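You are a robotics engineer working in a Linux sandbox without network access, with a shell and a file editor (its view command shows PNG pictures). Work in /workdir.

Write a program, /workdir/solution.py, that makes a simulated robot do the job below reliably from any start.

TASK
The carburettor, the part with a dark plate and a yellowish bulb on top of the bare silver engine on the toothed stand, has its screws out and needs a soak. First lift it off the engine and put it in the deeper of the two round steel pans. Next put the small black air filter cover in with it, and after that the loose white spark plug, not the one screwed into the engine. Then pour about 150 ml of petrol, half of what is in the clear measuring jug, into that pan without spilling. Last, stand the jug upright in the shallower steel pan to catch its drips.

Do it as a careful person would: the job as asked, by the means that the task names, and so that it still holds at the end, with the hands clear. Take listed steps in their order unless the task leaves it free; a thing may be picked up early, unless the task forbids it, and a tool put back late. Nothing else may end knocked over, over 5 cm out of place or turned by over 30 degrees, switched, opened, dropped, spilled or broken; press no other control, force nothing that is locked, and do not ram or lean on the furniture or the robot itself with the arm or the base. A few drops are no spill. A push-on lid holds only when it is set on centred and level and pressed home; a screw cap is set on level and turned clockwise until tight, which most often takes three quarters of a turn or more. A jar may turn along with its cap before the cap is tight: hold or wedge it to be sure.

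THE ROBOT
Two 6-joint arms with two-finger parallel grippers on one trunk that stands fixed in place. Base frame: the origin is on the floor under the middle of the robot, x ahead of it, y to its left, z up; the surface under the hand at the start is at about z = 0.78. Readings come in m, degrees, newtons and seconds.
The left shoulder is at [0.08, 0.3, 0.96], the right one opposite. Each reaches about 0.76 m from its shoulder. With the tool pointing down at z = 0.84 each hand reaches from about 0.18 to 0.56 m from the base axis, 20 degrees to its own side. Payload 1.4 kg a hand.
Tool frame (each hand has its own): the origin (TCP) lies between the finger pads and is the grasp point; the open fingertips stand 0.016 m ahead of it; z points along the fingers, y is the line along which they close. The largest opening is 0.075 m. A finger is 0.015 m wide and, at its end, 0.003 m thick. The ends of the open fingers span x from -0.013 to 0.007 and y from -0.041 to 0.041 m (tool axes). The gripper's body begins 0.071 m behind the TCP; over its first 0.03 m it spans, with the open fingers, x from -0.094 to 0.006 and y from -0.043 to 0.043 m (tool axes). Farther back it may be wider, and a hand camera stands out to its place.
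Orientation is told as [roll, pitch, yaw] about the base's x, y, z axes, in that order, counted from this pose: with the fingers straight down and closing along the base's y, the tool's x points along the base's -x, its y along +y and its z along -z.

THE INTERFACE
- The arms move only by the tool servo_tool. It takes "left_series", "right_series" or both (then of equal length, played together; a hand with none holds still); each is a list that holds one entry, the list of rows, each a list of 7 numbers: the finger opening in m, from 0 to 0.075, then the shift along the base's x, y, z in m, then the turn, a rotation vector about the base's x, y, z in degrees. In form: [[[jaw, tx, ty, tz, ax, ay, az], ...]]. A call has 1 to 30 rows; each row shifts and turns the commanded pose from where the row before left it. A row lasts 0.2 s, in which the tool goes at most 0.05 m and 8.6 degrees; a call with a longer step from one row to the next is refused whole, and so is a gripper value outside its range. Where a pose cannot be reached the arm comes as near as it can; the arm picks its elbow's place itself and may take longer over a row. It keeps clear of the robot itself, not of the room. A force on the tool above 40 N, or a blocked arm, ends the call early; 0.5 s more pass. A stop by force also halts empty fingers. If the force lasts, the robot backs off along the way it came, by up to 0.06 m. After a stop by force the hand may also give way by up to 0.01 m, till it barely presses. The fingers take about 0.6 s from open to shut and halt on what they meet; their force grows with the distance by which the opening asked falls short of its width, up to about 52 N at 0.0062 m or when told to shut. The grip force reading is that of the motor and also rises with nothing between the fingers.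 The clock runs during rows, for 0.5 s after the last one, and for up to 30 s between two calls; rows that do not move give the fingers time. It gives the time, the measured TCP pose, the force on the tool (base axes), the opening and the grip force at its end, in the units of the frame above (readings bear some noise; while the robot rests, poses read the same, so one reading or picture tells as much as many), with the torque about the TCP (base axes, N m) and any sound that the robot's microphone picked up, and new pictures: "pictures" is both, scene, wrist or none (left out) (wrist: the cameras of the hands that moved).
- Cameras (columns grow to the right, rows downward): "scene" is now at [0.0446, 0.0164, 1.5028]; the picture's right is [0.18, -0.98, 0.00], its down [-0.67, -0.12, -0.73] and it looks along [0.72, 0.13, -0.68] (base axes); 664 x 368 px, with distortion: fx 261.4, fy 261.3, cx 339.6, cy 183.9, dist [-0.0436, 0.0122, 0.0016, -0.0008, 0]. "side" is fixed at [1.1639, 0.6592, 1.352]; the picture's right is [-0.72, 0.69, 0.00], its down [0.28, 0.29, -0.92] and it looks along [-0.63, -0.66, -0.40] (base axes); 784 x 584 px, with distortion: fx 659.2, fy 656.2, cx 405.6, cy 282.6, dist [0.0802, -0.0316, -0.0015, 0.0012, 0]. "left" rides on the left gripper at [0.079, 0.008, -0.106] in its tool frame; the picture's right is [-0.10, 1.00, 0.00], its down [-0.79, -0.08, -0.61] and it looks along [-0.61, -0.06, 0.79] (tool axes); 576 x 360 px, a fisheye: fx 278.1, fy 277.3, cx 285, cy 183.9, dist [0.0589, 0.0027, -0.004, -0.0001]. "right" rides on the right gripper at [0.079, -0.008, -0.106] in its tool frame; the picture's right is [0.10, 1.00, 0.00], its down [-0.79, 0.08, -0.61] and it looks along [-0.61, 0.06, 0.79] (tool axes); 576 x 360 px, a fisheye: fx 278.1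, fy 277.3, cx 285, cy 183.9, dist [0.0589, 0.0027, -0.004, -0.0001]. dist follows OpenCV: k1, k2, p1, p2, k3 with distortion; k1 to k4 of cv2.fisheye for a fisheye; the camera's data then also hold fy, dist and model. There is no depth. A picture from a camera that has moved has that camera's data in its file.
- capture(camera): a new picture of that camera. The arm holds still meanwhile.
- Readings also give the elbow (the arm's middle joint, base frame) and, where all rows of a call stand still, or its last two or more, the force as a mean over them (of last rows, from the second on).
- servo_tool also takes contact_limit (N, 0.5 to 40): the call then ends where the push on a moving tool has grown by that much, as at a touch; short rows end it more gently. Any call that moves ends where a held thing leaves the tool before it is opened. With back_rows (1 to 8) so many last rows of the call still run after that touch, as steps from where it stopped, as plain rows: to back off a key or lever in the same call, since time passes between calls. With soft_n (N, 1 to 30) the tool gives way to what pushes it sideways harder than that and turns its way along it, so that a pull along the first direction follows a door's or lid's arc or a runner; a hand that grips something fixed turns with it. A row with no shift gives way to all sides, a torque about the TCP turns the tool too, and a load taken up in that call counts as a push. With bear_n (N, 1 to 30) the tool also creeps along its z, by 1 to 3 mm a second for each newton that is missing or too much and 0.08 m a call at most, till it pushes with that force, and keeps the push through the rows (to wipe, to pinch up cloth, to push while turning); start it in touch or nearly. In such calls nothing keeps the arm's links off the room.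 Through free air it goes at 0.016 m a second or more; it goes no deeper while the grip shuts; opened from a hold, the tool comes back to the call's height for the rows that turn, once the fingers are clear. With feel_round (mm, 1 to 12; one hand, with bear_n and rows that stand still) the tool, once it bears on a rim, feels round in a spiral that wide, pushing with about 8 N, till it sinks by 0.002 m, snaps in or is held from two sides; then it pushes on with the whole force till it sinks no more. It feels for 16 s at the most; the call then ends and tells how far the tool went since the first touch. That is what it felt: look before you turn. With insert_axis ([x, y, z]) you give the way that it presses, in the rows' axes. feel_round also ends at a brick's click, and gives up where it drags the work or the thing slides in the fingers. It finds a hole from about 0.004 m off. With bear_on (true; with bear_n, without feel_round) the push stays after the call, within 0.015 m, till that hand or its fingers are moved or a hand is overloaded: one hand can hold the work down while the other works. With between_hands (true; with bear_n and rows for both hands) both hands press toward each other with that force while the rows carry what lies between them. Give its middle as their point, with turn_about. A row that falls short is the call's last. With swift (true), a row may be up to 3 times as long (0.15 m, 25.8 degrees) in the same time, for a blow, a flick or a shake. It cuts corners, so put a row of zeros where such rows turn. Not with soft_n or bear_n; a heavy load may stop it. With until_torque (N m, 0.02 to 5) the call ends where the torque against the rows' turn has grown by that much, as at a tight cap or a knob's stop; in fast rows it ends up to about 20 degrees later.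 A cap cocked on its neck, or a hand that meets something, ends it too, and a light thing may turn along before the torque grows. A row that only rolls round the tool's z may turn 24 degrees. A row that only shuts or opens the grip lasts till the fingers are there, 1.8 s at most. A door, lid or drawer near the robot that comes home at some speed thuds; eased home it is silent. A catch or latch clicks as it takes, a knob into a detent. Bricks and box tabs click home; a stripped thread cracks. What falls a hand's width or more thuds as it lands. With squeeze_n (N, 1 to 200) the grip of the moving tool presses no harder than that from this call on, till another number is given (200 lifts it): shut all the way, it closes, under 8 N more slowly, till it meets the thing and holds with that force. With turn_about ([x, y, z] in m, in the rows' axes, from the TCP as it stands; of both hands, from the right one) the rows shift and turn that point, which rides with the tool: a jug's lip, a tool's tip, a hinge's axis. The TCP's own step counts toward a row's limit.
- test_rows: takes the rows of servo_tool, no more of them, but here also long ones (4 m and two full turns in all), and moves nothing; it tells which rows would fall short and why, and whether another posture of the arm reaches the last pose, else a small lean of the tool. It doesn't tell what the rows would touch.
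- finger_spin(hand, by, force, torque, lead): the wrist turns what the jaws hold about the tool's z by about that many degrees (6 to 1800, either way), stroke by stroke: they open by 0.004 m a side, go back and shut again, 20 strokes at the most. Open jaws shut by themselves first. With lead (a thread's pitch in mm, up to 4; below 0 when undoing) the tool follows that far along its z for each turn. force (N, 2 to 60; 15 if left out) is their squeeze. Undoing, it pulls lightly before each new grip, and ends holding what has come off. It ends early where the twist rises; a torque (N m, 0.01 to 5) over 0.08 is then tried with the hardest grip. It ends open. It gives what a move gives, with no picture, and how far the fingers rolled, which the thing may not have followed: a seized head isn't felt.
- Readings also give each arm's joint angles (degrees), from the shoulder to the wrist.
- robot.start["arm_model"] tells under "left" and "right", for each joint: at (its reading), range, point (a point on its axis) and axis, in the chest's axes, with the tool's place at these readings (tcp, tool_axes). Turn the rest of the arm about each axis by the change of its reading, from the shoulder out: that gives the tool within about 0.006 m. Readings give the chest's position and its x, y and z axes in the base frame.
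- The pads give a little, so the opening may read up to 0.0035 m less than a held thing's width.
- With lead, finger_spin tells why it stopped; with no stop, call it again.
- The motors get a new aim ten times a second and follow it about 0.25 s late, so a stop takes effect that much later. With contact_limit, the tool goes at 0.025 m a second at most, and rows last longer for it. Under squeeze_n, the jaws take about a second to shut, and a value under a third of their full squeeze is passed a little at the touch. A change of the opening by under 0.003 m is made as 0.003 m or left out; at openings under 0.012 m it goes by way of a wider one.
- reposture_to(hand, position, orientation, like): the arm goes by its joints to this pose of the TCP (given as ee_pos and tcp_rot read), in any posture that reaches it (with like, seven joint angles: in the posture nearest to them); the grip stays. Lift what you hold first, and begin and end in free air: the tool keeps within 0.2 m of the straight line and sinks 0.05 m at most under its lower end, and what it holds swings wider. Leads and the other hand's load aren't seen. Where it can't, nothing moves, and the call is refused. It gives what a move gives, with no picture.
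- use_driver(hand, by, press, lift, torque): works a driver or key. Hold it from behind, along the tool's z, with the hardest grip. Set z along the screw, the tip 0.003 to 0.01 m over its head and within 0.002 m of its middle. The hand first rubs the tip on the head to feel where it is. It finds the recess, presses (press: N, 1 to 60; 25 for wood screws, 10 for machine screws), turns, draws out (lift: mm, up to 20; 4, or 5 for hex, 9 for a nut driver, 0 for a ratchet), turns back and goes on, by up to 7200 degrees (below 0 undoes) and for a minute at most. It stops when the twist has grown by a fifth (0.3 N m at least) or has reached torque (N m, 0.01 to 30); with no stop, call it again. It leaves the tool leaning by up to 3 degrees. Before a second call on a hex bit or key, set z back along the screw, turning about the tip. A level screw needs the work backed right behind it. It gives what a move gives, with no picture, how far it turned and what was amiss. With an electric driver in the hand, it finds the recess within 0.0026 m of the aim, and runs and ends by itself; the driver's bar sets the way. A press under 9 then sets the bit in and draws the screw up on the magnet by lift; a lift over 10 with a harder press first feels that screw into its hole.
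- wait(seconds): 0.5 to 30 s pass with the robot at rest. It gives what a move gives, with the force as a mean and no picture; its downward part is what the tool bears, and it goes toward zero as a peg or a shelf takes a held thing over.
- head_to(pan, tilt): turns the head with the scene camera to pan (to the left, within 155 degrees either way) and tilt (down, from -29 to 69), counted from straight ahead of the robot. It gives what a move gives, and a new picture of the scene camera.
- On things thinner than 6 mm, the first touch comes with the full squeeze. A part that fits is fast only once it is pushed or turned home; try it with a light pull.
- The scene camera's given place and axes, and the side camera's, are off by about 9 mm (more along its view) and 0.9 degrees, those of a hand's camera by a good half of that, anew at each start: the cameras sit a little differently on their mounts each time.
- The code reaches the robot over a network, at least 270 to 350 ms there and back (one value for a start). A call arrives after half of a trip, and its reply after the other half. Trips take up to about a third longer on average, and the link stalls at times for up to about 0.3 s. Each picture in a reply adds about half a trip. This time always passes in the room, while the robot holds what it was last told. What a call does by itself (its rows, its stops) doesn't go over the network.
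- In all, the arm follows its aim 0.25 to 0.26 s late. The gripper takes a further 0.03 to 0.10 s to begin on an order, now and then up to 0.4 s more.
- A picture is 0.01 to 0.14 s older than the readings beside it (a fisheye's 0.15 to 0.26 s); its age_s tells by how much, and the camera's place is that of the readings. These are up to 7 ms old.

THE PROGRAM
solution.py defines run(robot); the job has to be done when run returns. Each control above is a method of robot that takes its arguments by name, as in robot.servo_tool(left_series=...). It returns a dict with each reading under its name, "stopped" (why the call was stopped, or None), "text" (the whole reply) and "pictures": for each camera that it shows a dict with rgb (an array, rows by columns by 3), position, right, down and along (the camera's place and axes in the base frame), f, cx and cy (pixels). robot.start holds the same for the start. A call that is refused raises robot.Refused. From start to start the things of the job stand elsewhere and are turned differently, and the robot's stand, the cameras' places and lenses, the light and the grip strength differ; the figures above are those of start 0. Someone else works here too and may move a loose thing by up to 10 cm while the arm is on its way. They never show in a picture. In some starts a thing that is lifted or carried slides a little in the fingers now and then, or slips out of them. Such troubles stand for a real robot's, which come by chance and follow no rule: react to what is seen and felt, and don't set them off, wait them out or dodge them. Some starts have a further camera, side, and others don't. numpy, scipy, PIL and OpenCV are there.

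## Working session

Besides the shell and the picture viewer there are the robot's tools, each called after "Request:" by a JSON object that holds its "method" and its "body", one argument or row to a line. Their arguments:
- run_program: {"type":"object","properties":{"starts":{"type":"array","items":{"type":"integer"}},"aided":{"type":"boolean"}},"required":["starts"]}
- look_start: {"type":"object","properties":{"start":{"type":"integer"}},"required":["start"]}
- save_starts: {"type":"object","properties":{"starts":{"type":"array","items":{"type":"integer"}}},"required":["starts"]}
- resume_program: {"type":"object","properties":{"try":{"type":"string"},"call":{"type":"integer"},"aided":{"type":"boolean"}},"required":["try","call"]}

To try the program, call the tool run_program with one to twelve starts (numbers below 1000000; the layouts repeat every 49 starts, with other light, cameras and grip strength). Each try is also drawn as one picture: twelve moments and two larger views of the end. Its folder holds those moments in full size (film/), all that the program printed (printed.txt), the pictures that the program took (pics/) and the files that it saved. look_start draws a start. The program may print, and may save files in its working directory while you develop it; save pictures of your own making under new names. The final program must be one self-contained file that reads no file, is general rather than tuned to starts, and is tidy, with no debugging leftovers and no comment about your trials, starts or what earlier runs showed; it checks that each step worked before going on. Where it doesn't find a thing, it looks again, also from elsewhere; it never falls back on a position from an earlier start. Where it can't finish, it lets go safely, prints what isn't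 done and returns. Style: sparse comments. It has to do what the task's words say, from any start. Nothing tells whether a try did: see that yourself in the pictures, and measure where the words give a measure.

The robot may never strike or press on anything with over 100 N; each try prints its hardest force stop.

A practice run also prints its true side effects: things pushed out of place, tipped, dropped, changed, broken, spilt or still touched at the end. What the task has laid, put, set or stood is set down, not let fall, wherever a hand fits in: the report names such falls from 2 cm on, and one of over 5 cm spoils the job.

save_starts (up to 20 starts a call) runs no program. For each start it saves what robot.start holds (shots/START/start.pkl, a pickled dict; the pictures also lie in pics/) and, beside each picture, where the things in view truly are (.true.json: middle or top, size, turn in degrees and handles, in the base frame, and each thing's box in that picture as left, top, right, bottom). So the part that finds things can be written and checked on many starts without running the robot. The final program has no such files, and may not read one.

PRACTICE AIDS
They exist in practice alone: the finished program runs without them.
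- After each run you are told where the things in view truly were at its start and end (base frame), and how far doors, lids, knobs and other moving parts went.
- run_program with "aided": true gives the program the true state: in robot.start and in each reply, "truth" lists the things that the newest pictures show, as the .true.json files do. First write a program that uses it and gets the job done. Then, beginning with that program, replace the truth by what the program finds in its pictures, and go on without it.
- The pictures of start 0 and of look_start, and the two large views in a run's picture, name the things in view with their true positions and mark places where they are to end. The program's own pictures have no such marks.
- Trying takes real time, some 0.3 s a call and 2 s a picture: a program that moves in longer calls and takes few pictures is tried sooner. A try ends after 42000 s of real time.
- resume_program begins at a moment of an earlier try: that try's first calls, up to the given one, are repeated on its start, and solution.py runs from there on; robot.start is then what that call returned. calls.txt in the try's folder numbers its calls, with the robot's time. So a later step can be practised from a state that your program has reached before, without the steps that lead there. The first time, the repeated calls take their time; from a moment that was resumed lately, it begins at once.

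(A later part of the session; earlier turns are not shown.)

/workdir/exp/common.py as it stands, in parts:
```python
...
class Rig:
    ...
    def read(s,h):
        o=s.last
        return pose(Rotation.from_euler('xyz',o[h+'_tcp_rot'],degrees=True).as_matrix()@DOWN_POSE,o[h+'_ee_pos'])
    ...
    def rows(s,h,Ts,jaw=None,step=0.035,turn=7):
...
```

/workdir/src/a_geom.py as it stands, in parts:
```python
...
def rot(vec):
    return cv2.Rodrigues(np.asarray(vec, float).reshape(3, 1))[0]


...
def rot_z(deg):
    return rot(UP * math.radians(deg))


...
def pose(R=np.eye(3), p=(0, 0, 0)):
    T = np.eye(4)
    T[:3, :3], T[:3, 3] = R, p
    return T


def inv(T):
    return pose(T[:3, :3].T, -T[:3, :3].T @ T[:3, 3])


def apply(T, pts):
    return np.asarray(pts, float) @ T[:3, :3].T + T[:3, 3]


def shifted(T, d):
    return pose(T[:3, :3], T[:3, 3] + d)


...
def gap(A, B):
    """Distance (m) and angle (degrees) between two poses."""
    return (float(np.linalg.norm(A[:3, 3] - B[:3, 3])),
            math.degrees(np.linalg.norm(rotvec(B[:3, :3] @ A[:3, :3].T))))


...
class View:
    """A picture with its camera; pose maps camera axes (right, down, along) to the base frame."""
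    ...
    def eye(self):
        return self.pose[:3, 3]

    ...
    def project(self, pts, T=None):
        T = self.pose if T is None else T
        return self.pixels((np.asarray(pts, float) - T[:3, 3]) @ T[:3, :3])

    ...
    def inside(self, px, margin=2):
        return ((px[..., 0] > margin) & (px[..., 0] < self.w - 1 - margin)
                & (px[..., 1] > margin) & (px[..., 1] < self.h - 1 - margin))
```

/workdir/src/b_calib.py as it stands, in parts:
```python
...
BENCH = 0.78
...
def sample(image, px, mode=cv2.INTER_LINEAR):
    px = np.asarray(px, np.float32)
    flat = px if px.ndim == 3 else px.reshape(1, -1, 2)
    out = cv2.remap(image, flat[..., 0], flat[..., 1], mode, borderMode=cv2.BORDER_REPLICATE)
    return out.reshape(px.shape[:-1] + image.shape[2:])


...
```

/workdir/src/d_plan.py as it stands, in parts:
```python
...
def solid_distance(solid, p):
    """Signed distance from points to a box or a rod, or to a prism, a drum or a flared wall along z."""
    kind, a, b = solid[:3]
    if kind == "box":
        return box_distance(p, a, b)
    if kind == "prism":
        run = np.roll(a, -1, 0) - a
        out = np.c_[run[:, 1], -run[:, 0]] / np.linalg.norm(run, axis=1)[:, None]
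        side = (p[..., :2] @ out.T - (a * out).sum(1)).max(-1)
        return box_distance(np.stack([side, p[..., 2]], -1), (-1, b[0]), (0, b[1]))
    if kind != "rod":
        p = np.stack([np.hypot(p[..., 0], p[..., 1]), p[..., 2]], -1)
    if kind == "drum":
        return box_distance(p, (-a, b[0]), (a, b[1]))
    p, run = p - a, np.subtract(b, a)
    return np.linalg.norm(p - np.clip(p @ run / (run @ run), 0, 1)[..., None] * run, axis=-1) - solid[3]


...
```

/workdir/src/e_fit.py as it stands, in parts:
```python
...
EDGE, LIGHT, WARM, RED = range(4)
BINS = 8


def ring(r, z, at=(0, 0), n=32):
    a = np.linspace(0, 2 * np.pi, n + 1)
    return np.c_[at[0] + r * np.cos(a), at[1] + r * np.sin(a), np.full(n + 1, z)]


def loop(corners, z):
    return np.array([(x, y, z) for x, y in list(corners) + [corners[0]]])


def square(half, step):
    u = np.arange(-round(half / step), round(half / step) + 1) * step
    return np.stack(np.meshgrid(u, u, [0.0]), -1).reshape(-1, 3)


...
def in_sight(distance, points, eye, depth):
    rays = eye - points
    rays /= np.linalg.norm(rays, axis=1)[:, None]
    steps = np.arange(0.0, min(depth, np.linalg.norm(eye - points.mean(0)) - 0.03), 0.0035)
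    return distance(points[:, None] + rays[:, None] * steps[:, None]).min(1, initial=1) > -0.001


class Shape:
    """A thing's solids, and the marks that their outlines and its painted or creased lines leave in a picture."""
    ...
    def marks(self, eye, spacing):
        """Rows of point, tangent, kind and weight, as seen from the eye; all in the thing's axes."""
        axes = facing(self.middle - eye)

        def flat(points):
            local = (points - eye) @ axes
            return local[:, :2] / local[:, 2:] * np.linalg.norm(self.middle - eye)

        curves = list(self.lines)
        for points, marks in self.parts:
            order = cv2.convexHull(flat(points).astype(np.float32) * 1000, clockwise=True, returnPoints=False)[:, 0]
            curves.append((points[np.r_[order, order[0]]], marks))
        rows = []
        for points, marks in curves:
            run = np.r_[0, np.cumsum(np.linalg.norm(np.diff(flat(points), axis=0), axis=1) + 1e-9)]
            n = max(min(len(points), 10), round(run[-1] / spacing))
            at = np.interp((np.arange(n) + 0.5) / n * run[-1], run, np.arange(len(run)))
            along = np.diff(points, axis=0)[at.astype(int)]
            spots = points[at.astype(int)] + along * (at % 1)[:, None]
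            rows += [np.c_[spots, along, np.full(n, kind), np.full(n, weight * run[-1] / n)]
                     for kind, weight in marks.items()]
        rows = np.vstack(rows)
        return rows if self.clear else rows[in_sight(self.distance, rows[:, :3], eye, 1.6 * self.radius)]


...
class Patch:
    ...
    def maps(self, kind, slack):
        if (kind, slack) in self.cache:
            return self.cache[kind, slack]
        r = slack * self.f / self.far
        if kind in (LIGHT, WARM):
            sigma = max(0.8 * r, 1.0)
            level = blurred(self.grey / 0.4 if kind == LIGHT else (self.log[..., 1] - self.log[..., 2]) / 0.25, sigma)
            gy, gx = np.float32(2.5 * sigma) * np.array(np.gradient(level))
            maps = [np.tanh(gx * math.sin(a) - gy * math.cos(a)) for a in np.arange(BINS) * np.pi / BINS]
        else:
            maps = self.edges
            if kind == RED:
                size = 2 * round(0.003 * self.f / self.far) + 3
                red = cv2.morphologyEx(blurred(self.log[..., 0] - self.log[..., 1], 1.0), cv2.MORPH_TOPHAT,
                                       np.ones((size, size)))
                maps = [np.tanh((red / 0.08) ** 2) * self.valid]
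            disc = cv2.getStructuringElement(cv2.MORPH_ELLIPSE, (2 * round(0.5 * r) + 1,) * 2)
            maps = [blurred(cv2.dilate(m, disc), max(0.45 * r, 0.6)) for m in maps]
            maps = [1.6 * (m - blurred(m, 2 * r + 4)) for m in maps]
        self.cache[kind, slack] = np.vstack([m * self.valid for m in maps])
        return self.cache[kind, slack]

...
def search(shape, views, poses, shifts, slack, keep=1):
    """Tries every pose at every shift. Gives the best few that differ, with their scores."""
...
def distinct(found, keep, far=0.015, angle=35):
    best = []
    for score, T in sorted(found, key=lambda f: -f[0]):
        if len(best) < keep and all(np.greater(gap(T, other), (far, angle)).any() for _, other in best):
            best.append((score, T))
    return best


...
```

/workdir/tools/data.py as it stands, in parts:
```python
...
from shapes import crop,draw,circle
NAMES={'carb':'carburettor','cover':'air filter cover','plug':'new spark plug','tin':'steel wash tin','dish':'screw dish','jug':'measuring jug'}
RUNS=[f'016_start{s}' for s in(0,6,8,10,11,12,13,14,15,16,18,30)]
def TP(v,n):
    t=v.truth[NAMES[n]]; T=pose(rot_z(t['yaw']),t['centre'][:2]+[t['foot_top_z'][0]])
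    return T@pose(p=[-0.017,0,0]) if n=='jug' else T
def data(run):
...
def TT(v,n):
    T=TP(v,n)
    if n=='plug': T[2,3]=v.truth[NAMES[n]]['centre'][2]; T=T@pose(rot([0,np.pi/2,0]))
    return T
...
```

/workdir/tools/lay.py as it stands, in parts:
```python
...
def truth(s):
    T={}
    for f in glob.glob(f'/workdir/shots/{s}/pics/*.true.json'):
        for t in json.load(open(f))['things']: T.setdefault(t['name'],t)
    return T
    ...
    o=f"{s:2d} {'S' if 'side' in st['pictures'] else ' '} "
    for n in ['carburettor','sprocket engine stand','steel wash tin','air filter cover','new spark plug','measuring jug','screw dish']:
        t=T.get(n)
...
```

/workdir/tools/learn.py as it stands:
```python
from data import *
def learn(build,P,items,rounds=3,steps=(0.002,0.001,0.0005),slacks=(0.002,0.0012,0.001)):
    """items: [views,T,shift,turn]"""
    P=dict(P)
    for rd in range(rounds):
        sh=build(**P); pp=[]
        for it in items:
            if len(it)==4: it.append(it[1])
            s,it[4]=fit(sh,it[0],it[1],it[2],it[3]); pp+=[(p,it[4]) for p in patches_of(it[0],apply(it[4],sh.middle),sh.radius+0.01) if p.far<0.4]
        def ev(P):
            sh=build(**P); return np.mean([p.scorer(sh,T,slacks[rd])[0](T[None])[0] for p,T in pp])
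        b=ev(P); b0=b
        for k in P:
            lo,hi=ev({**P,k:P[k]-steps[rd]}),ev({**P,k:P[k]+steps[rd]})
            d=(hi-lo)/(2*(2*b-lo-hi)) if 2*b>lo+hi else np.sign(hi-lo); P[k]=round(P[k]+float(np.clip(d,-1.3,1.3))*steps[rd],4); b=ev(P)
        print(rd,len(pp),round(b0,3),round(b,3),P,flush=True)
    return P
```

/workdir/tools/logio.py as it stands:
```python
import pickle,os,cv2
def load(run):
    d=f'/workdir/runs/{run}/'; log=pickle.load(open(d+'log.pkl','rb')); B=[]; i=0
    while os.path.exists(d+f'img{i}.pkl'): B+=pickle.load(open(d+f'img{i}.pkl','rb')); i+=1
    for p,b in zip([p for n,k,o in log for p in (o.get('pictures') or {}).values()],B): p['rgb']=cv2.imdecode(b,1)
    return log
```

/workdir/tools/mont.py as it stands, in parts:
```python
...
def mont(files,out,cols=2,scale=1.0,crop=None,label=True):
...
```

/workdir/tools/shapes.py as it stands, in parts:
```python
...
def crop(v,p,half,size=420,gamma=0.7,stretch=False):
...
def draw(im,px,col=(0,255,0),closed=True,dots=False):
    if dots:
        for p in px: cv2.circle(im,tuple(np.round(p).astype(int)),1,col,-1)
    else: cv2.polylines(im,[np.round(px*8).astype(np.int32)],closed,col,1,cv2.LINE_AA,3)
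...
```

View /workdir/v/a.png

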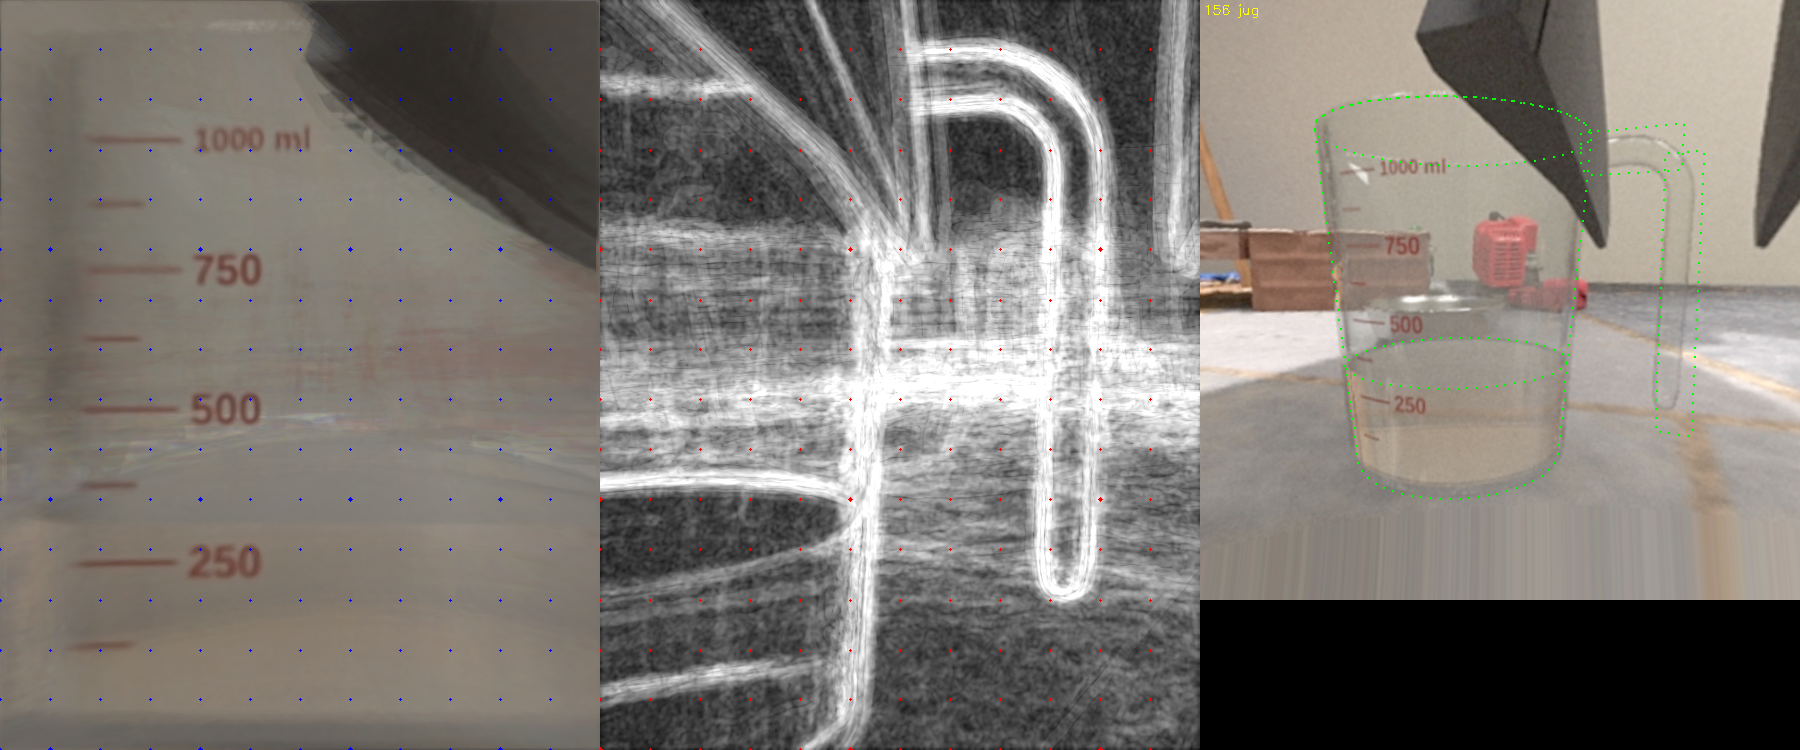

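```bash
cd /workdir && cat > src/f_things.py <<'E'
from e_fit import *
PLAIN, DARK = {EDGE: 1}, {EDGE: 0.7, LIGHT: -0.7}
PLATE = np.array([(-0.0387, -0.033), (-0.036, -0.039), (-0.030, -0.0415), (0.014, -0.0415), (0.020, -0.039),
                  (0.0225, -0.033), (0.0225, 0.0315), (0.020, 0.0385), (0.014, 0.0415), (0.002, 0.0415),
                  (-0.008, 0.0375), (-0.033, 0.0143), (-0.0387, 0.0043)])
FLANGE = np.array([(0.0165, -0.0424), (0.0205, -0.0374), (0.028, 0), (0.0312, 0.0407), (-0.0312, 0.0407),
                   (-0.028, 0), (-0.0205, -0.0374), (-0.0165, -0.0424)])


def oblong(x0, y0, x1, y1, z):
    return loop([(x0, y0), (x1, y0), (x1, y1), (x0, y1)], z)


CARB = Shape([(("prism", PLATE, (0.0286, 0.037)), {EDGE: 1, LIGHT: -0.3}),
              (("box", (-0.0135, -0.0066, 0), (0.032, 0.032, 0.029)), {LIGHT: -0.4}),
              (("rod", (0.0315, 0.015, 0.0165), (0.0365, 0.015, 0.0165), 0.0084), {WARM: 2.5}),
              (("rod", (-0.012, -0.048, 0.024), (-0.012, -0.048, 0.0277), 0.0061), {WARM: 2.5}),
              (("box", (0.005, 0.03, 0.006), (0.036, 0.048, 0.024)), {})],
             [(loop(PLATE, 0.037), {EDGE: 0.5}), (ring(0.0052, 0.0364, (0.0053, 0.0153)), {LIGHT: -1.5}),
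              (oblong(-0.0155, -0.0365, -0.004, -0.0295, 0.0364), {LIGHT: 1}),
              (oblong(0.003, -0.0325, 0.0135, -0.0265, 0.0364), {LIGHT: 1})])
COVER = Shape([(("prism", FLANGE, (0, 0.0136)), DARK),
               (("box", (-0.017, -0.027, 0.0106), (0.017, 0.0372, 0.0266)), DARK)])
PLUG = Shape([(("drum", 0.0026, (-0.0245, -0.016)), {EDGE: 0.5}),
              (("drum", 0.0055, (-0.018, 0.002)), {EDGE: 0.7, LIGHT: 1}),
              (("drum", 0.0095, (0, 0.007)), {EDGE: 0.5}),
              (("drum", 0.0075, (0.005, 0.012)), {EDGE: 0.5}),
              (("drum", 0.0065, (0.011, 0.0225)), {EDGE: 0.5, LIGHT: -1})])
TIN = Shape([(("wall", (0.0735, 0.003), (0.080, 0.054), 0.003), {}), (("drum", 0.072, (0, 0.004)), {})],
            [(ring(0.0828, 0.0572), PLAIN), (ring(0.0772, 0.0565), {EDGE: 0.5, LIGHT: -0.5}),
             (ring(0.0703, 0.0045), {EDGE: 0.3, LIGHT: 0.7})])
DISH = Shape([(("wall", (0.0655, 0.012), (0.0715, 0.039), 0.002), {EDGE: 0.5}), (("drum", 0.06, (0, 0.013)), {})],
             [(ring(0.0724, 0.0408), {EDGE: 1, LIGHT: -0.3}), (ring(0.0635, 0.0135), {EDGE: 0.4})])
SCALE_ML = np.arange(9) * 125.0
SCALE_Z = np.array([0.0035, 0.021, 0.0375, 0.053, 0.068, 0.0822, 0.096, 0.109, 0.122])
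SPOUT = np.array([-0.0695, 0, 0.145])


def jug_wall(degrees, z):
    a, z = np.broadcast_arrays(np.radians(degrees), z)
    r = 0.047 + 0.0868 * z
    return np.stack([r * np.cos(a), r * np.sin(a), z], -1)


def jug_shape(level=None):
    around = np.arange(0, 361, 6)
    rim = jug_wall(around, 0.144) - np.outer(np.exp(-((around - 180) / 17) ** 2), (0.01, 0, 0))
    lines = [(rim, PLAIN)] + ([(jug_wall(around, level), {EDGE: 1.5})] if level else [])
    for k, z in enumerate(SCALE_Z[1:]):
        lines.append((jug_wall((-113, -107, -95 if k % 2 else -102), z), {RED: 1}))
        lines += [(jug_wall((-91, -85, -69 if k == 7 else -78), z + dz), {RED: 1}) for dz in (-0.002, 0.002) if k % 2]
    hook = [(0.093, 0, 0.036), (0.0955, 0, 0.12), (0.088, 0, 0.1315), (0.06, 0, 0.135)]
    return Shape([(("wall", (0.046, 0.001), (0.0585, 0.144), 0.001), {EDGE: 0.8})]
                 + [(("rod", a, b, np.array([0.005, 0.0095, 0.005])), {EDGE: 1.2}) for a, b in zip(hook, hook[1:])],
                 lines, clear=True)


SHAPES = {"carb": CARB, "cover": COVER, "plug": PLUG, "tin": TIN, "dish": DISH, "jug": jug_shape(0.0445)}
E
python - <<'E'
s=open('/workdir/src/d_plan.py').read()
s=s.replace('''    return np.linalg.norm(p - np.clip(p @ run / (run @ run), 0, 1)[..., None] * run, axis=-1) - solid[3]
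''','''    p = p - np.clip(p @ run / (run @ run), 0, 1)[..., None] * run + 1e-9
    far = np.linalg.norm(p, axis=-1)
    return far - (far / np.linalg.norm(p / solid[3], axis=-1) if np.ndim(solid[3]) else solid[3])
''')
open('/workdir/src/d_plan.py','w').write(s)
s=open('/workdir/src/e_fit.py').read()
s=s.replace('''        return rows if self.clear else rows[in_sight(self.distance, rows[:, :3], eye, 1.6 * self.radius)]''','''        return rows[in_sight(self.distance, rows[:, :3], eye, 0.001 if self.clear else 1.6 * self.radius)]''')
open('/workdir/src/e_fit.py','w').write(s)
E
cat > /tmp/g.py <<'E'
import sys; sys.path.insert(0,'/workdir/tools')
from learn import *
REST={'carb':pose(p=[0,0,0.251]),'plug':pose(rot([0,np.pi/2,0]),[0,0,0.009])}
def scan(n,c,V):
    sh=SHAPES[n]; yaws=[0] if n in('tin','dish') else range(0,360,{'jug':30}.get(n,20)); F=[]
    for x in np.arange(0.3,0.9,0.16):
        for y in np.arange(-0.56,0.6,0.16):
            F+=search(sh,[c.overview],[pose(rot_z(a),[x,y,BENCH])@REST.get(n,np.eye(4)) for a in yaws],square(0.08,0.004),0.004,1)
    return distinct(F,5,0.04,999)
for r in RUNS[int(sys.argv[1])::2]:
    c,S=data(r); V=[c.overview]+[v for v in S if v.name=='survey']
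    for n in sys.argv[2].split(','):
        t=time.process_time(); F=scan(n,c,V); T0=TT(c.overview,n)
        print(r[9:],n,*[f"{s:.2f}({gap(T,T0)[0]*1e3:.0f},{gap(T,T0)[1]:.0f})" for s,T in F[:3]],round(time.process_time()-t,1),flush=True)
E
export OMP_NUM_THREADS=1 OPENBLAS_NUM_THREADS=1; (python /tmp/g.py 0 carb,cover,plug,tin,dish,jug >/tmp/o0 2>&1 &  python /tmp/g.py 1 carb,cover,plug,tin,dish,jug >/tmp/o1 2>&1; wait); sort -k2,2 -s /tmp/o0 /tmp/o1
```

```text
0 carb 0.24(80,145) 0.23(305,145) 0.23(47,145) 5.4
8 carb 0.27(2,5) 0.25(86,95) 0.24(275,5) 5.0
11 carb 0.24(598,55) 0.23(57,145) 0.23(366,115) 5.9
13 carb 0.24(86,165) 0.24(396,15) 0.23(43,165) 7.9
15 carb 0.27(2,5) 0.24(580,55) 0.23(437,165) 7.9
18 carb 0.26(425,165) 0.25(577,85) 0.24(807,115) 8.1
6 carb 0.28(529,35) 0.28(711,165) 0.25(243,25) 5.9
10 carb 0.28(435,165) 0.27(435,175) 0.25(2,5) 4.6
12 carb 0.29(2,5) 0.23(84,95) 0.23(57,145) 8.1
14 carb 0.26(861,85) 0.25(80,145) 0.25(53,145) 7.5
16 carb 0.25(3,5) 0.24(406,35) 0.24(480,105) 8.5
30 carb 0.24(597,55) 0.24(47,175) 0.23(57,145) 7.7
0 cover 0.78(4,8) 0.48(356,48) 0.46(279,152) 3.3
8 cover 0.71(3,7) 0.46(306,147) 0.46(277,127) 3.1
11 cover 0.82(4,2) 0.47(319,102) 0.46(342,122) 4.6
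13 cover 0.71(5,7) 0.48(236,73) 0.47(356,53) 5.3
15 cover 0.73(4,1) 0.47(465,21) 0.45(326,119) 5.5
18 cover 0.68(5,8) 0.47(414,12) 0.47(227,108) 4.7
6 cover 0.76(4,8) 0.50(434,32) 0.49(264,68) 4.8
10 cover 0.71(4,8) 0.47(456,132) 0.47(306,8) 3.6
12 cover 0.83(3,2) 0.48(248,178) 0.47(410,142) 5.0
14 cover 0.64(5,10) 0.53(478,30) 0.45(322,130) 5.0
16 cover 0.70(5,3) 0.46(526,143) 0.44(408,57) 6.1
30 cover 0.64(2,8) 0.49(444,172) 0.47(505,168) 3.9
0 dish 0.53(1,14) 0.29(380,14) 0.24(251,14) 0.7
8 dish 0.49(4,138) 0.29(282,138) 0.24(513,138) 0.7
11 dish 0.51(3,175) 0.29(423,175) 0.26(305,175) 1.1
13 dish 0.47(1,93) 0.28(276,93) 0.25(170,93) 1.0
15 dish 0.45(2,142) 0.30(273,142) 0.26(310,142) 1.2
18 dish 0.52(0,46) 0.31(252,46) 0.25(262,46) 1.1
6 dish 0.44(2,39) 0.30(354,39) 0.29(686,39) 0.7
10 dish 0.51(2,152) 0.31(322,152) 0.28(340,152) 0.7
12 dish 0.54(1,76) 0.31(243,76) 0.27(242,76) 1.3
14 dish 0.51(2,90) 0.27(207,90) 0.26(400,90) 1.0
16 dish 0.42(2,142) 0.33(292,142) 0.26(302,142) 1.4
30 dish 0.48(6,33) 0.33(198,33) 0.31(359,33) 1.2
0 jug 0.33(3,3) 0.21(293,27) 0.20(355,123) 2.9
8 jug 0.40(5,4) 0.21(397,34) 0.19(302,146) 3.5
11 jug 0.40(4,1) 0.22(140,119) 0.19(327,89) 4.6
13 jug 0.34(5,12) 0.22(381,12) 0.18(221,42) 4.5
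15 jug 0.37(4,2) 0.20(220,92) 0.20(357,32) 5.3
18 jug 0.34(3,106) 0.21(281,106) 0.19(215,104) 4.8
6 jug 0.26(5,145) 0.24(464,5) 0.23(324,25) 2.9
10 jug 0.35(3,6) 0.22(358,24) 0.19(915,174) 3.1
12 jug 0.32(7,83) 0.18(229,143) 0.18(199,143) 5.3
14 jug 0.33(3,16) 0.21(337,16) 0.20(324,104) 3.8
16 jug 0.35(3,6) 0.17(286,156) 0.16(302,156) 5.6
30 jug 0.39(3,1) 0.20(294,89) 0.19(322,61) 5.3
0 plug 0.47(4,10) 0.40(313,10) 0.40(192,130) 2.8
8 plug 0.52(4,10) 0.42(239,130) 0.41(192,10) 2.7
11 plug 0.49(2,10) 0.40(414,30) 0.39(433,10) 4.3
13 plug 0.47(3,10) 0.43(238,130) 0.40(151,170) 4.3
15 plug 0.53(2,10) 0.44(164,10) 0.42(270,50) 4.5
18 plug 0.48(4,10) 0.40(322,70) 0.40(170,170) 4.4
6 plug 0.43(4,10) 0.42(896,70) 0.40(850,90) 3.8
10 plug 0.50(4,10) 0.41(130,50) 0.41(114,90) 2.7
12 plug 0.54(4,10) 0.43(175,150) 0.42(409,30) 4.5
14 plug 0.43(0,10) 0.40(450,10) 0.38(109,30) 4.1
16 plug 0.51(4,10) 0.42(225,150) 0.37(396,30) 4.6
30 plug 0.50(4,10) 0.39(175,150) 0.39(239,130) 3.4
0 tin 0.42(4,101) 0.29(323,101) 0.28(224,101) 0.8
8 tin 0.49(4,116) 0.38(228,116) 0.28(214,116) 0.9
11 tin 0.49(4,134) 0.38(282,134) 0.30(258,134) 1.3
13 tin 0.48(3,86) 0.26(193,86) 0.25(260,86) 1.1
15 tin 0.45(3,1) 0.28(296,1) 0.22(502,1) 1.3
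18 tin 0.47(1,175) 0.30(247,175) 0.28(294,175) 1.1
6 tin 0.45(6,70) 0.32(331,70) 0.29(441,70) 0.7
10 tin 0.54(5,114) 0.31(320,114) 0.23(546,114) 0.7
12 tin 0.48(2,11) 0.37(188,11) 0.28(202,11) 1.4
14 tin 0.42(4,94) 0.36(189,94) 0.28(209,94) 1.1
16 tin 0.42(2,146) 0.29(253,146) 0.23(473,146) 1.7
30 tin 0.45(4,83) 0.32(221,83) 0.28(340,83) 1.3
```

```bash
cd /workdir && cat > /tmp/g.py <<'E'
import sys; sys.path.insert(0,'/workdir/tools')
from learn import *
cv2.setNumThreads(1)
def scan(sh,V,rest,yaws,keep):
    F=[]
    for x in np.arange(0.3,0.9,0.16):
        for y in np.arange(-0.56,0.6,0.16):
            F+=search(sh,V,[pose(rot_z(a),[x,y,BENCH])@rest for a in yaws],square(0.08,0.004),0.004,2)
    return distinct(F,keep,0.03,999)
BULB=Shape([(("rod",(0,0,0),(0,0,0.001),0.0084),{WARM:1,LIGHT:0.6})])
fmt=lambda F,T0:[f"{s:.2f}({gap(T,T0)[0]*1e3:.0f},{gap(T,T0)[1]:.0f})" for s,T in F]
for r in RUNS[int(sys.argv[1])::2]:
    c,S=data(r); V=[c.overview]+[v for v in S if v.name=='survey']
    t=time.process_time(); T0=TT(c.overview,'carb'); b=pose(p=[0.035,0.015,0.0165])
    F=scan(BULB,V[:1],pose(p=[0,0,0.2675]),[0],5); G=[]
    for s,T in F: G+=search(CARB,V[:1],[T@pose(rot_z(a))@inv(b) for a in range(0,360,8)],square(0.004,0.002),0.003,2)
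    G=distinct(G,4); H=distinct([fit(CARB,V,T,0.004,(0,0,5)) for s,T in G],4)
    print(r[9:],'carb',*fmt(F[:2],T0@b),'|',*fmt(G[:2],T0),'|',*fmt(H[:2],T0),round(time.process_time()-t,1),flush=True)
    t=time.process_time(); T0=TT(c.overview,'plug')
    F=scan(PLUG,V[:1],pose(rot([0,np.pi/2,0]),[0,0,0.009]),range(5,360,30),8)
    G=distinct([fit(PLUG,V[:1],T,(0.003,0.003,0),(0,0,15)) for s,T in F],8); H=distinct([fit(PLUG,V,T,(0.003,0.003,0),(0,0,15)) for s,T in G],4)
    print(r[9:],'plug',*fmt(F[:2],T0),'|',*fmt(G[:2],T0),'|',*fmt(H[:2],T0),round(time.process_time()-t,1),flush=True)
    t=time.process_time(); T0=TT(c.overview,'jug'); sh=SHAPES['jug']
    G=search(sh,V,[shifted(T0,[0.003,-0.003,0])@pose(rot_z(a+3)) for a in range(0,360,6)],square(0.006,0.003),0.003,3)
    H=distinct([fit(sh,V,T,(0.003,0.003,0.001),(0,0,4)) for s,T in G],4)
    print(r[9:],'jug',*fmt(G[:3],T0),'|',*fmt(H[:2],T0),round(time.process_time()-t,1),flush=True)
E
cat > tools/par.sh <<'E'
#!/bin/bash
export OMP_NUM_THREADS=1 OPENBLAS_NUM_THREADS=1; f=$1; shift
python $f 0 "$@" >/tmp/o0 2>&1 & python $f 1 "$@" >/tmp/o1 2>&1; wait
if grep -q Traceback /tmp/o0 /tmp/o1; then cat /tmp/o0 /tmp/o1; else sort -k2,2 -s /tmp/o0 /tmp/o1; fi
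E
chmod +x tools/par.sh; sed -i 's/-0.017,0,0/-0.0155,0,0/' tools/data.py; tools/par.sh /tmp/g.py
```

```text
  total += cv2.remap(self.maps(kind, slack), x / z, np.clip(y / z, 0, size - 1) + offsets[some],
/workdir/src/e_fit.py:172: RuntimeWarning: divide by zero encountered in divide
0 carb 0.56(6,125) 0.53(144,125) | 0.24(69,131) 0.23(2,3) | 0.39(7,3) 0.22(238,151) 3.2
8 carb 0.66(4,125) 0.57(380,125) | 0.28(3,3) 0.20(150,13) | 0.40(5,2) 0.18(37,174) 3.6
11 carb 0.63(4,125) 0.49(386,125) | 0.26(3,3) 0.21(401,27) | 0.40(5,2) 0.17(154,161) 2.6
13 carb 0.63(4,125) 0.53(108,125) | 0.27(4,3) 0.25(405,27) | 0.41(6,1) 0.19(147,67) 3.4
15 carb 0.68(4,125) 0.53(394,125) | 0.20(3,5) 0.19(38,173) | 0.34(5,1) 0.22(34,170) 3.9
18 carb 0.57(7,125) 0.47(399,125) | 0.26(2,3) 0.19(163,85) | 0.27(6,4) 0.21(135,64) 3.2
6 carb 0.55(115,125) 0.54(6,125) | 0.26(528,19) 0.25(67,131) | 0.40(6,3) 0.21(154,61) 4.2
10 carb 0.56(11,125) 0.48(392,125) | 0.22(5,3) 0.19(409,27) | 0.34(7,3) 0.23(40,176) 3.8
12 carb 0.71(4,125) 0.54(384,125) | 0.31(1,3) 0.19(398,19) | 0.44(5,0) 0.20(37,173) 2.7
14 carb 0.54(6,125) 0.52(108,125) | 0.25(529,19) 0.24(3,3) | 0.38(4,2) 0.20(530,17) 3.7
16 carb 0.70(2,125) 0.55(393,125) | 0.27(1,3) 0.19(139,69) | 0.33(4,1) 0.20(138,64) 3.5
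30 carb 0.63(4,125) 0.51(386,125) | 0.25(2,3) 0.19(405,27) | 0.42(5,1) 0.12(135,3) 3.5
0 jug 0.28(3,3) 0.21(3,111) 0.21(3,93) | 0.33(3,0) 0.25(2,112) 6.5
8 jug 0.29(3,3) 0.23(3,111) 0.22(4,39) | 0.34(3,2) 0.28(3,111) 5.1
11 jug 0.24(4,3) 0.19(4,111) 0.18(4,159) | 0.34(4,1) 0.27(4,112) 6.4
13 jug 0.25(3,3) 0.20(0,45) 0.19(0,87) | 0.33(2,1) 0.27(1,85) 4.6
15 jug 0.29(3,3) 0.23(3,111) 0.23(3,75) | 0.32(3,0) 0.27(4,75) 2.1
18 jug 0.24(3,3) 0.20(3,69) 0.19(4,93) | 0.35(3,0) 0.29(3,93) 3.9
6 jug 0.22(3,3) 0.18(3,33) 0.18(3,51) | 0.35(4,0) 0.29(4,52) 6.1
10 jug 0.31(3,3) 0.25(3,81) 0.25(3,33) | 0.32(4,1) 0.26(4,81) 1.4
12 jug 0.24(4,3) 0.19(3,153) 0.19(4,39) | 0.30(4,1) 0.24(4,38) 4.6
14 jug 0.24(4,3) 0.20(4,93) 0.20(4,159) | 0.35(3,1) 0.28(4,159) 5.7
16 jug 0.29(3,3) 0.23(0,111) 0.23(3,51) | 0.38(2,0) 0.33(2,53) 2.8
30 jug 0.27(3,3) 0.20(3,75) 0.20(3,39) | 0.34(3,1) 0.27(3,73) 3.8
0 plug 0.43(0,5) 0.41(313,5) | 0.45(3,9) 0.40(188,7) | 0.41(5,1) 0.31(190,14) 6.1
8 plug 0.42(4,5) 0.40(214,175) | 0.46(3,6) 0.40(212,175) | 0.38(4,3) 0.28(212,174) 6.0
11 plug 0.45(2,5) 0.40(414,35) | 0.47(2,6) 0.38(413,29) | 0.37(5,1) 0.13(221,14) 5.5
13 plug 0.46(234,115) 0.44(3,5) | 0.48(236,123) 0.46(4,9) | 0.34(4,0) 0.24(145,175) 7.5
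15 plug 0.47(2,5) 0.39(411,25) | 0.47(1,5) 0.39(270,42) | 0.37(2,2) 0.17(303,80) 6.9
18 plug 0.43(4,5) 0.40(220,145) | 0.46(4,5) 0.42(221,149) | 0.39(3,0) 0.15(222,3) 6.3
6 plug 0.43(0,5) 0.39(178,175) | 0.42(3,13) 0.40(897,65) | 0.34(4,2) 0.21(172,159) 7.0
10 plug 0.44(4,5) 0.40(279,5) | 0.46(6,5) 0.38(219,154) | 0.38(6,0) 0.17(262,170) 4.8
12 plug 0.47(4,5) 0.41(175,155) | 0.49(3,5) 0.41(235,140) | 0.37(5,1) 0.09(339,12) 4.5
14 plug 0.41(0,5) 0.39(447,5) | 0.41(2,7) 0.37(262,108) | 0.34(5,2) 0.24(109,40) 6.9
16 plug 0.47(4,5) 0.42(225,145) | 0.48(3,4) 0.44(225,151) | 0.39(2,0) 0.13(177,175) 6.4
30 plug 0.46(2,5) 0.39(175,155) | 0.48(2,5) 0.41(330,75) | 0.37(4,1) 0.26(119,136) 4.6
```

```bash
cd /workdir && python - <<'E'
s=open('/workdir/src/e_fit.py').read()
s=s.replace("(self.log[..., 1] - self.log[..., 2]) / 0.25, sigma)","self.log @ YELLOW, sigma)").replace("BINS = 8\n","BINS = 8\nYELLOW = np.float32([-3.2, 7.2, -4.0])\n")
s=s.replace('''                total += cv2.remap(''','''                z = np.maximum(z, 0.01)
                total += cv2.remap(''')
open('/workdir/src/e_fit.py','w').write(s)
E
cat > /tmp/g.py <<'E'
import sys; sys.path.insert(0,'/workdir/tools')
from learn import *
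cv2.setNumThreads(1)
def scan(sh,V,rest,yaws,keep):
    F=[]
    for x in np.arange(0.3,0.9,0.16):
        for y in np.arange(-0.56,0.6,0.16):
            for d in square(0.04,0.08*0.999)[:0].tolist()+[(0,0,0)]:
                F+=search(sh,V,[pose(rot_z(a),[x+dx,y+dy,BENCH])@rest for a in yaws for dx in(-0.0,) for dy in(0.0,)],square(0.08,0.003),0.003,2)
    return distinct(F,keep,0.03,999)
BULB=Shape([(("rod",(0,0,0),(0,0,0.001),0.0084),{WARM:1,LIGHT:0.5})])
fmt=lambda F,T0:[f"{s:.2f}({gap(T,T0)[0]*1e3:.0f},{gap(T,T0)[1]:.0f})" for s,T in F]
for s in sorted(int(x) for x in os.listdir('shots'))[int(sys.argv[1])::2]:
    v=View(pickle.load(open(f'shots/{s}/start.pkl','rb'))['pictures']['scene']); v.truth=truth(s); V=[v]
    t=time.process_time(); T0=TT(v,'carb'); b=pose(p=[0.035,0.015,0.0165])
    F=scan(BULB,V[:1],pose(p=[0,0,0.2675]),[0],4); G=[]
    for sc,T in F: G+=[(a+sc/2,U) for a,U in search(CARB,V[:1],[T@pose(rot_z(a))@inv(b) for a in range(0,360,8)],square(0.004,0.002),0.003,2)]
    G=distinct(G,4)
    print(s,'carb',*fmt(F[:2],T0@b),'|',*fmt(G[:2],T0),round(time.process_time()-t,1),flush=True)
E
tools/par.sh /tmp/g.py
```

```text
0 carb 0.57(357,125) 0.47(302,125) | 0.57(416,123) 0.50(415,147) 2.4
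2 carb 0.61(15,125) 0.59(351,125) | 0.56(14,3) 0.56(415,131) 2.0
4 carb 0.59(311,125) 0.52(19,125) | 0.50(368,123) 0.49(373,107) 1.4
6 carb 0.57(325,125) 0.50(424,125) | 0.54(384,123) 0.49(67,131) 1.5
8 carb 0.60(15,125) 0.59(342,125) | 0.56(13,3) 0.56(407,123) 1.5
10 carb 0.59(333,125) 0.57(3,125) | 0.59(390,123) 0.55(2,3) 1.5
12 carb 0.59(326,125) 0.57(11,125) | 0.54(385,123) 0.53(9,3) 1.5
14 carb 0.59(320,125) 0.50(13,125) | 0.53(376,123) 0.49(317,5) 1.4
16 carb 0.56(343,125) 0.56(0,125) | 0.56(402,123) 0.50(3,3) 1.6
18 carb 0.59(333,125) 0.54(3,125) | 0.58(391,123) 0.56(394,27) 1.4
20 carb 0.58(335,125) 0.55(9,125) | 0.52(392,123) 0.50(403,35) 1.8
23 carb 0.59(330,125) 0.51(10,125) | 0.58(390,115) 0.50(388,139) 1.6
25 carb 0.58(314,125) 0.55(30,125) | 0.57(379,123) 0.53(30,3) 1.9
27 carb 0.60(304,125) 0.54(13,125) | 0.51(365,123) 0.50(300,5) 1.6
29 carb 0.58(2,125) 0.58(346,125) | 0.55(6,3) 0.52(410,123) 1.9
31 carb 0.57(335,125) 0.54(7,125) | 0.51(389,139) 0.50(9,3) 1.7
33 carb 0.58(336,125) 0.54(14,125) | 0.58(398,123) 0.53(14,3) 2.2
35 carb 0.58(332,125) 0.53(19,125) | 0.53(389,123) 0.51(385,139) 2.1
37 carb 0.59(344,125) 0.52(20,125) | 0.58(409,123) 0.50(407,147) 2.3
39 carb 0.63(12,125) 0.59(317,125) | 0.56(13,3) 0.54(375,123) 2.2
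1 carb 0.58(296,125) 0.55(665,125) | 0.52(356,99) 0.52(661,5) 2.4
3 carb 0.58(13,125) 0.55(330,125) | 0.57(13,3) 0.52(393,123) 2.4
5 carb 0.59(336,125) 0.57(10,125) | 0.59(9,3) 0.58(399,123) 2.2
7 carb 0.58(347,125) 0.54(13,125) | 0.52(406,155) 0.51(346,13) 2.2
9 carb 0.58(336,125) 0.53(6,125) | 0.55(392,123) 0.49(401,27) 2.2
11 carb 0.58(338,125) 0.57(14,125) | 0.56(399,123) 0.53(13,3) 1.3
13 carb 0.58(328,125) 0.54(363,125) | 0.52(389,123) 0.51(379,27) 1.4
15 carb 0.60(10,125) 0.59(358,125) | 0.58(401,163) 0.55(12,3) 1.5
17 carb 0.60(22,125) 0.57(368,125) | 0.53(25,3) 0.52(422,123) 1.5
19 carb 0.59(348,125) 0.52(398,125) | 0.58(403,123) 0.51(11,3) 1.8
21 carb 0.58(296,125) 0.58(18,125) | 0.52(19,3) 0.49(359,115) 2.0
24 carb 0.59(3,125) 0.58(346,125) | 0.56(408,123) 0.55(5,3) 2.1
26 carb 0.60(339,125) 0.59(3,125) | 0.55(3,3) 0.53(402,123) 1.6
28 carb 0.57(343,125) 0.49(12,125) | 0.53(402,123) 0.46(12,3) 1.6
30 carb 0.58(337,125) 0.51(6,125) | 0.57(393,123) 0.48(391,155) 1.6
32 carb 0.57(309,125) 0.49(403,125) | 0.49(365,139) 0.48(367,115) 2.0
34 carb 0.59(354,125) 0.52(9,125) | 0.56(416,123) 0.50(410,147) 2.2
36 carb 0.59(322,125) 0.58(24,125) | 0.61(386,123) 0.52(24,3) 2.4
38 carb 0.58(335,125) 0.55(435,125) | 0.52(390,147) 0.49(395,123) 2.2
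```

```bash
cd /workdir && cat > /tmp/a.py <<'E'
import sys; sys.path.insert(0,'/workdir/tools')
from learn import *
ims=[]
for r in RUNS[:4]:
    c,S=data(r); T=TP(c.overview,'carb'); T[2,3]=BENCH; m=apply(T,[0,0,0.14])
    V=[c.overview]+[v for v in S if v.name in('survey','cover','plug','jug') and v.inside(v.project(m),50) and sample(v.clear(15),v.project(m)[None])[0]]
    for v in V[:5]:
        im,pr=crop(v,m,0.19,380,0.7); cv2.putText(im,f'{r[9:]} {v.i}',(3,14),0,0.5,(0,255,255),1); ims.append(im)
        draw(im,pr(apply(T,ring(0.09,0.14,(0.01,0.005)))),dots=True)
mont(ims,'v/a.png',5); print(c.overview.truth['sprocket engine stand'],c.overview.truth['bare engine'],c.overview.truth['carburettor'])
E
time python /tmp/a.py
```

```text
{'name': 'sprocket engine stand', 'centre': [0.457, 0.115, 0.85], 'size': [0.222, 0.193, 0.14], 'yaw': -90.0, 'tilt': 0, 'foot_top_z': [0.78, 0.92]} {'name': 'bare engine', 'centre': [0.456, 0.13, 0.985], 'size': [0.119, 0.16, 0.13], 'yaw': -125.0, 'tilt': 0, 'foot_top_z': [0.92, 1.05]} {'name': 'carburettor', 'centre': [0.462, 0.124, 1.049], 'size': [0.069, 0.089, 0.037], 'yaw': -125.0, 'tilt': 0, 'foot_top_z': [1.031, 1.068]}
real	0m2.647s
user	0m2.693s
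sys	0m0.176s
```

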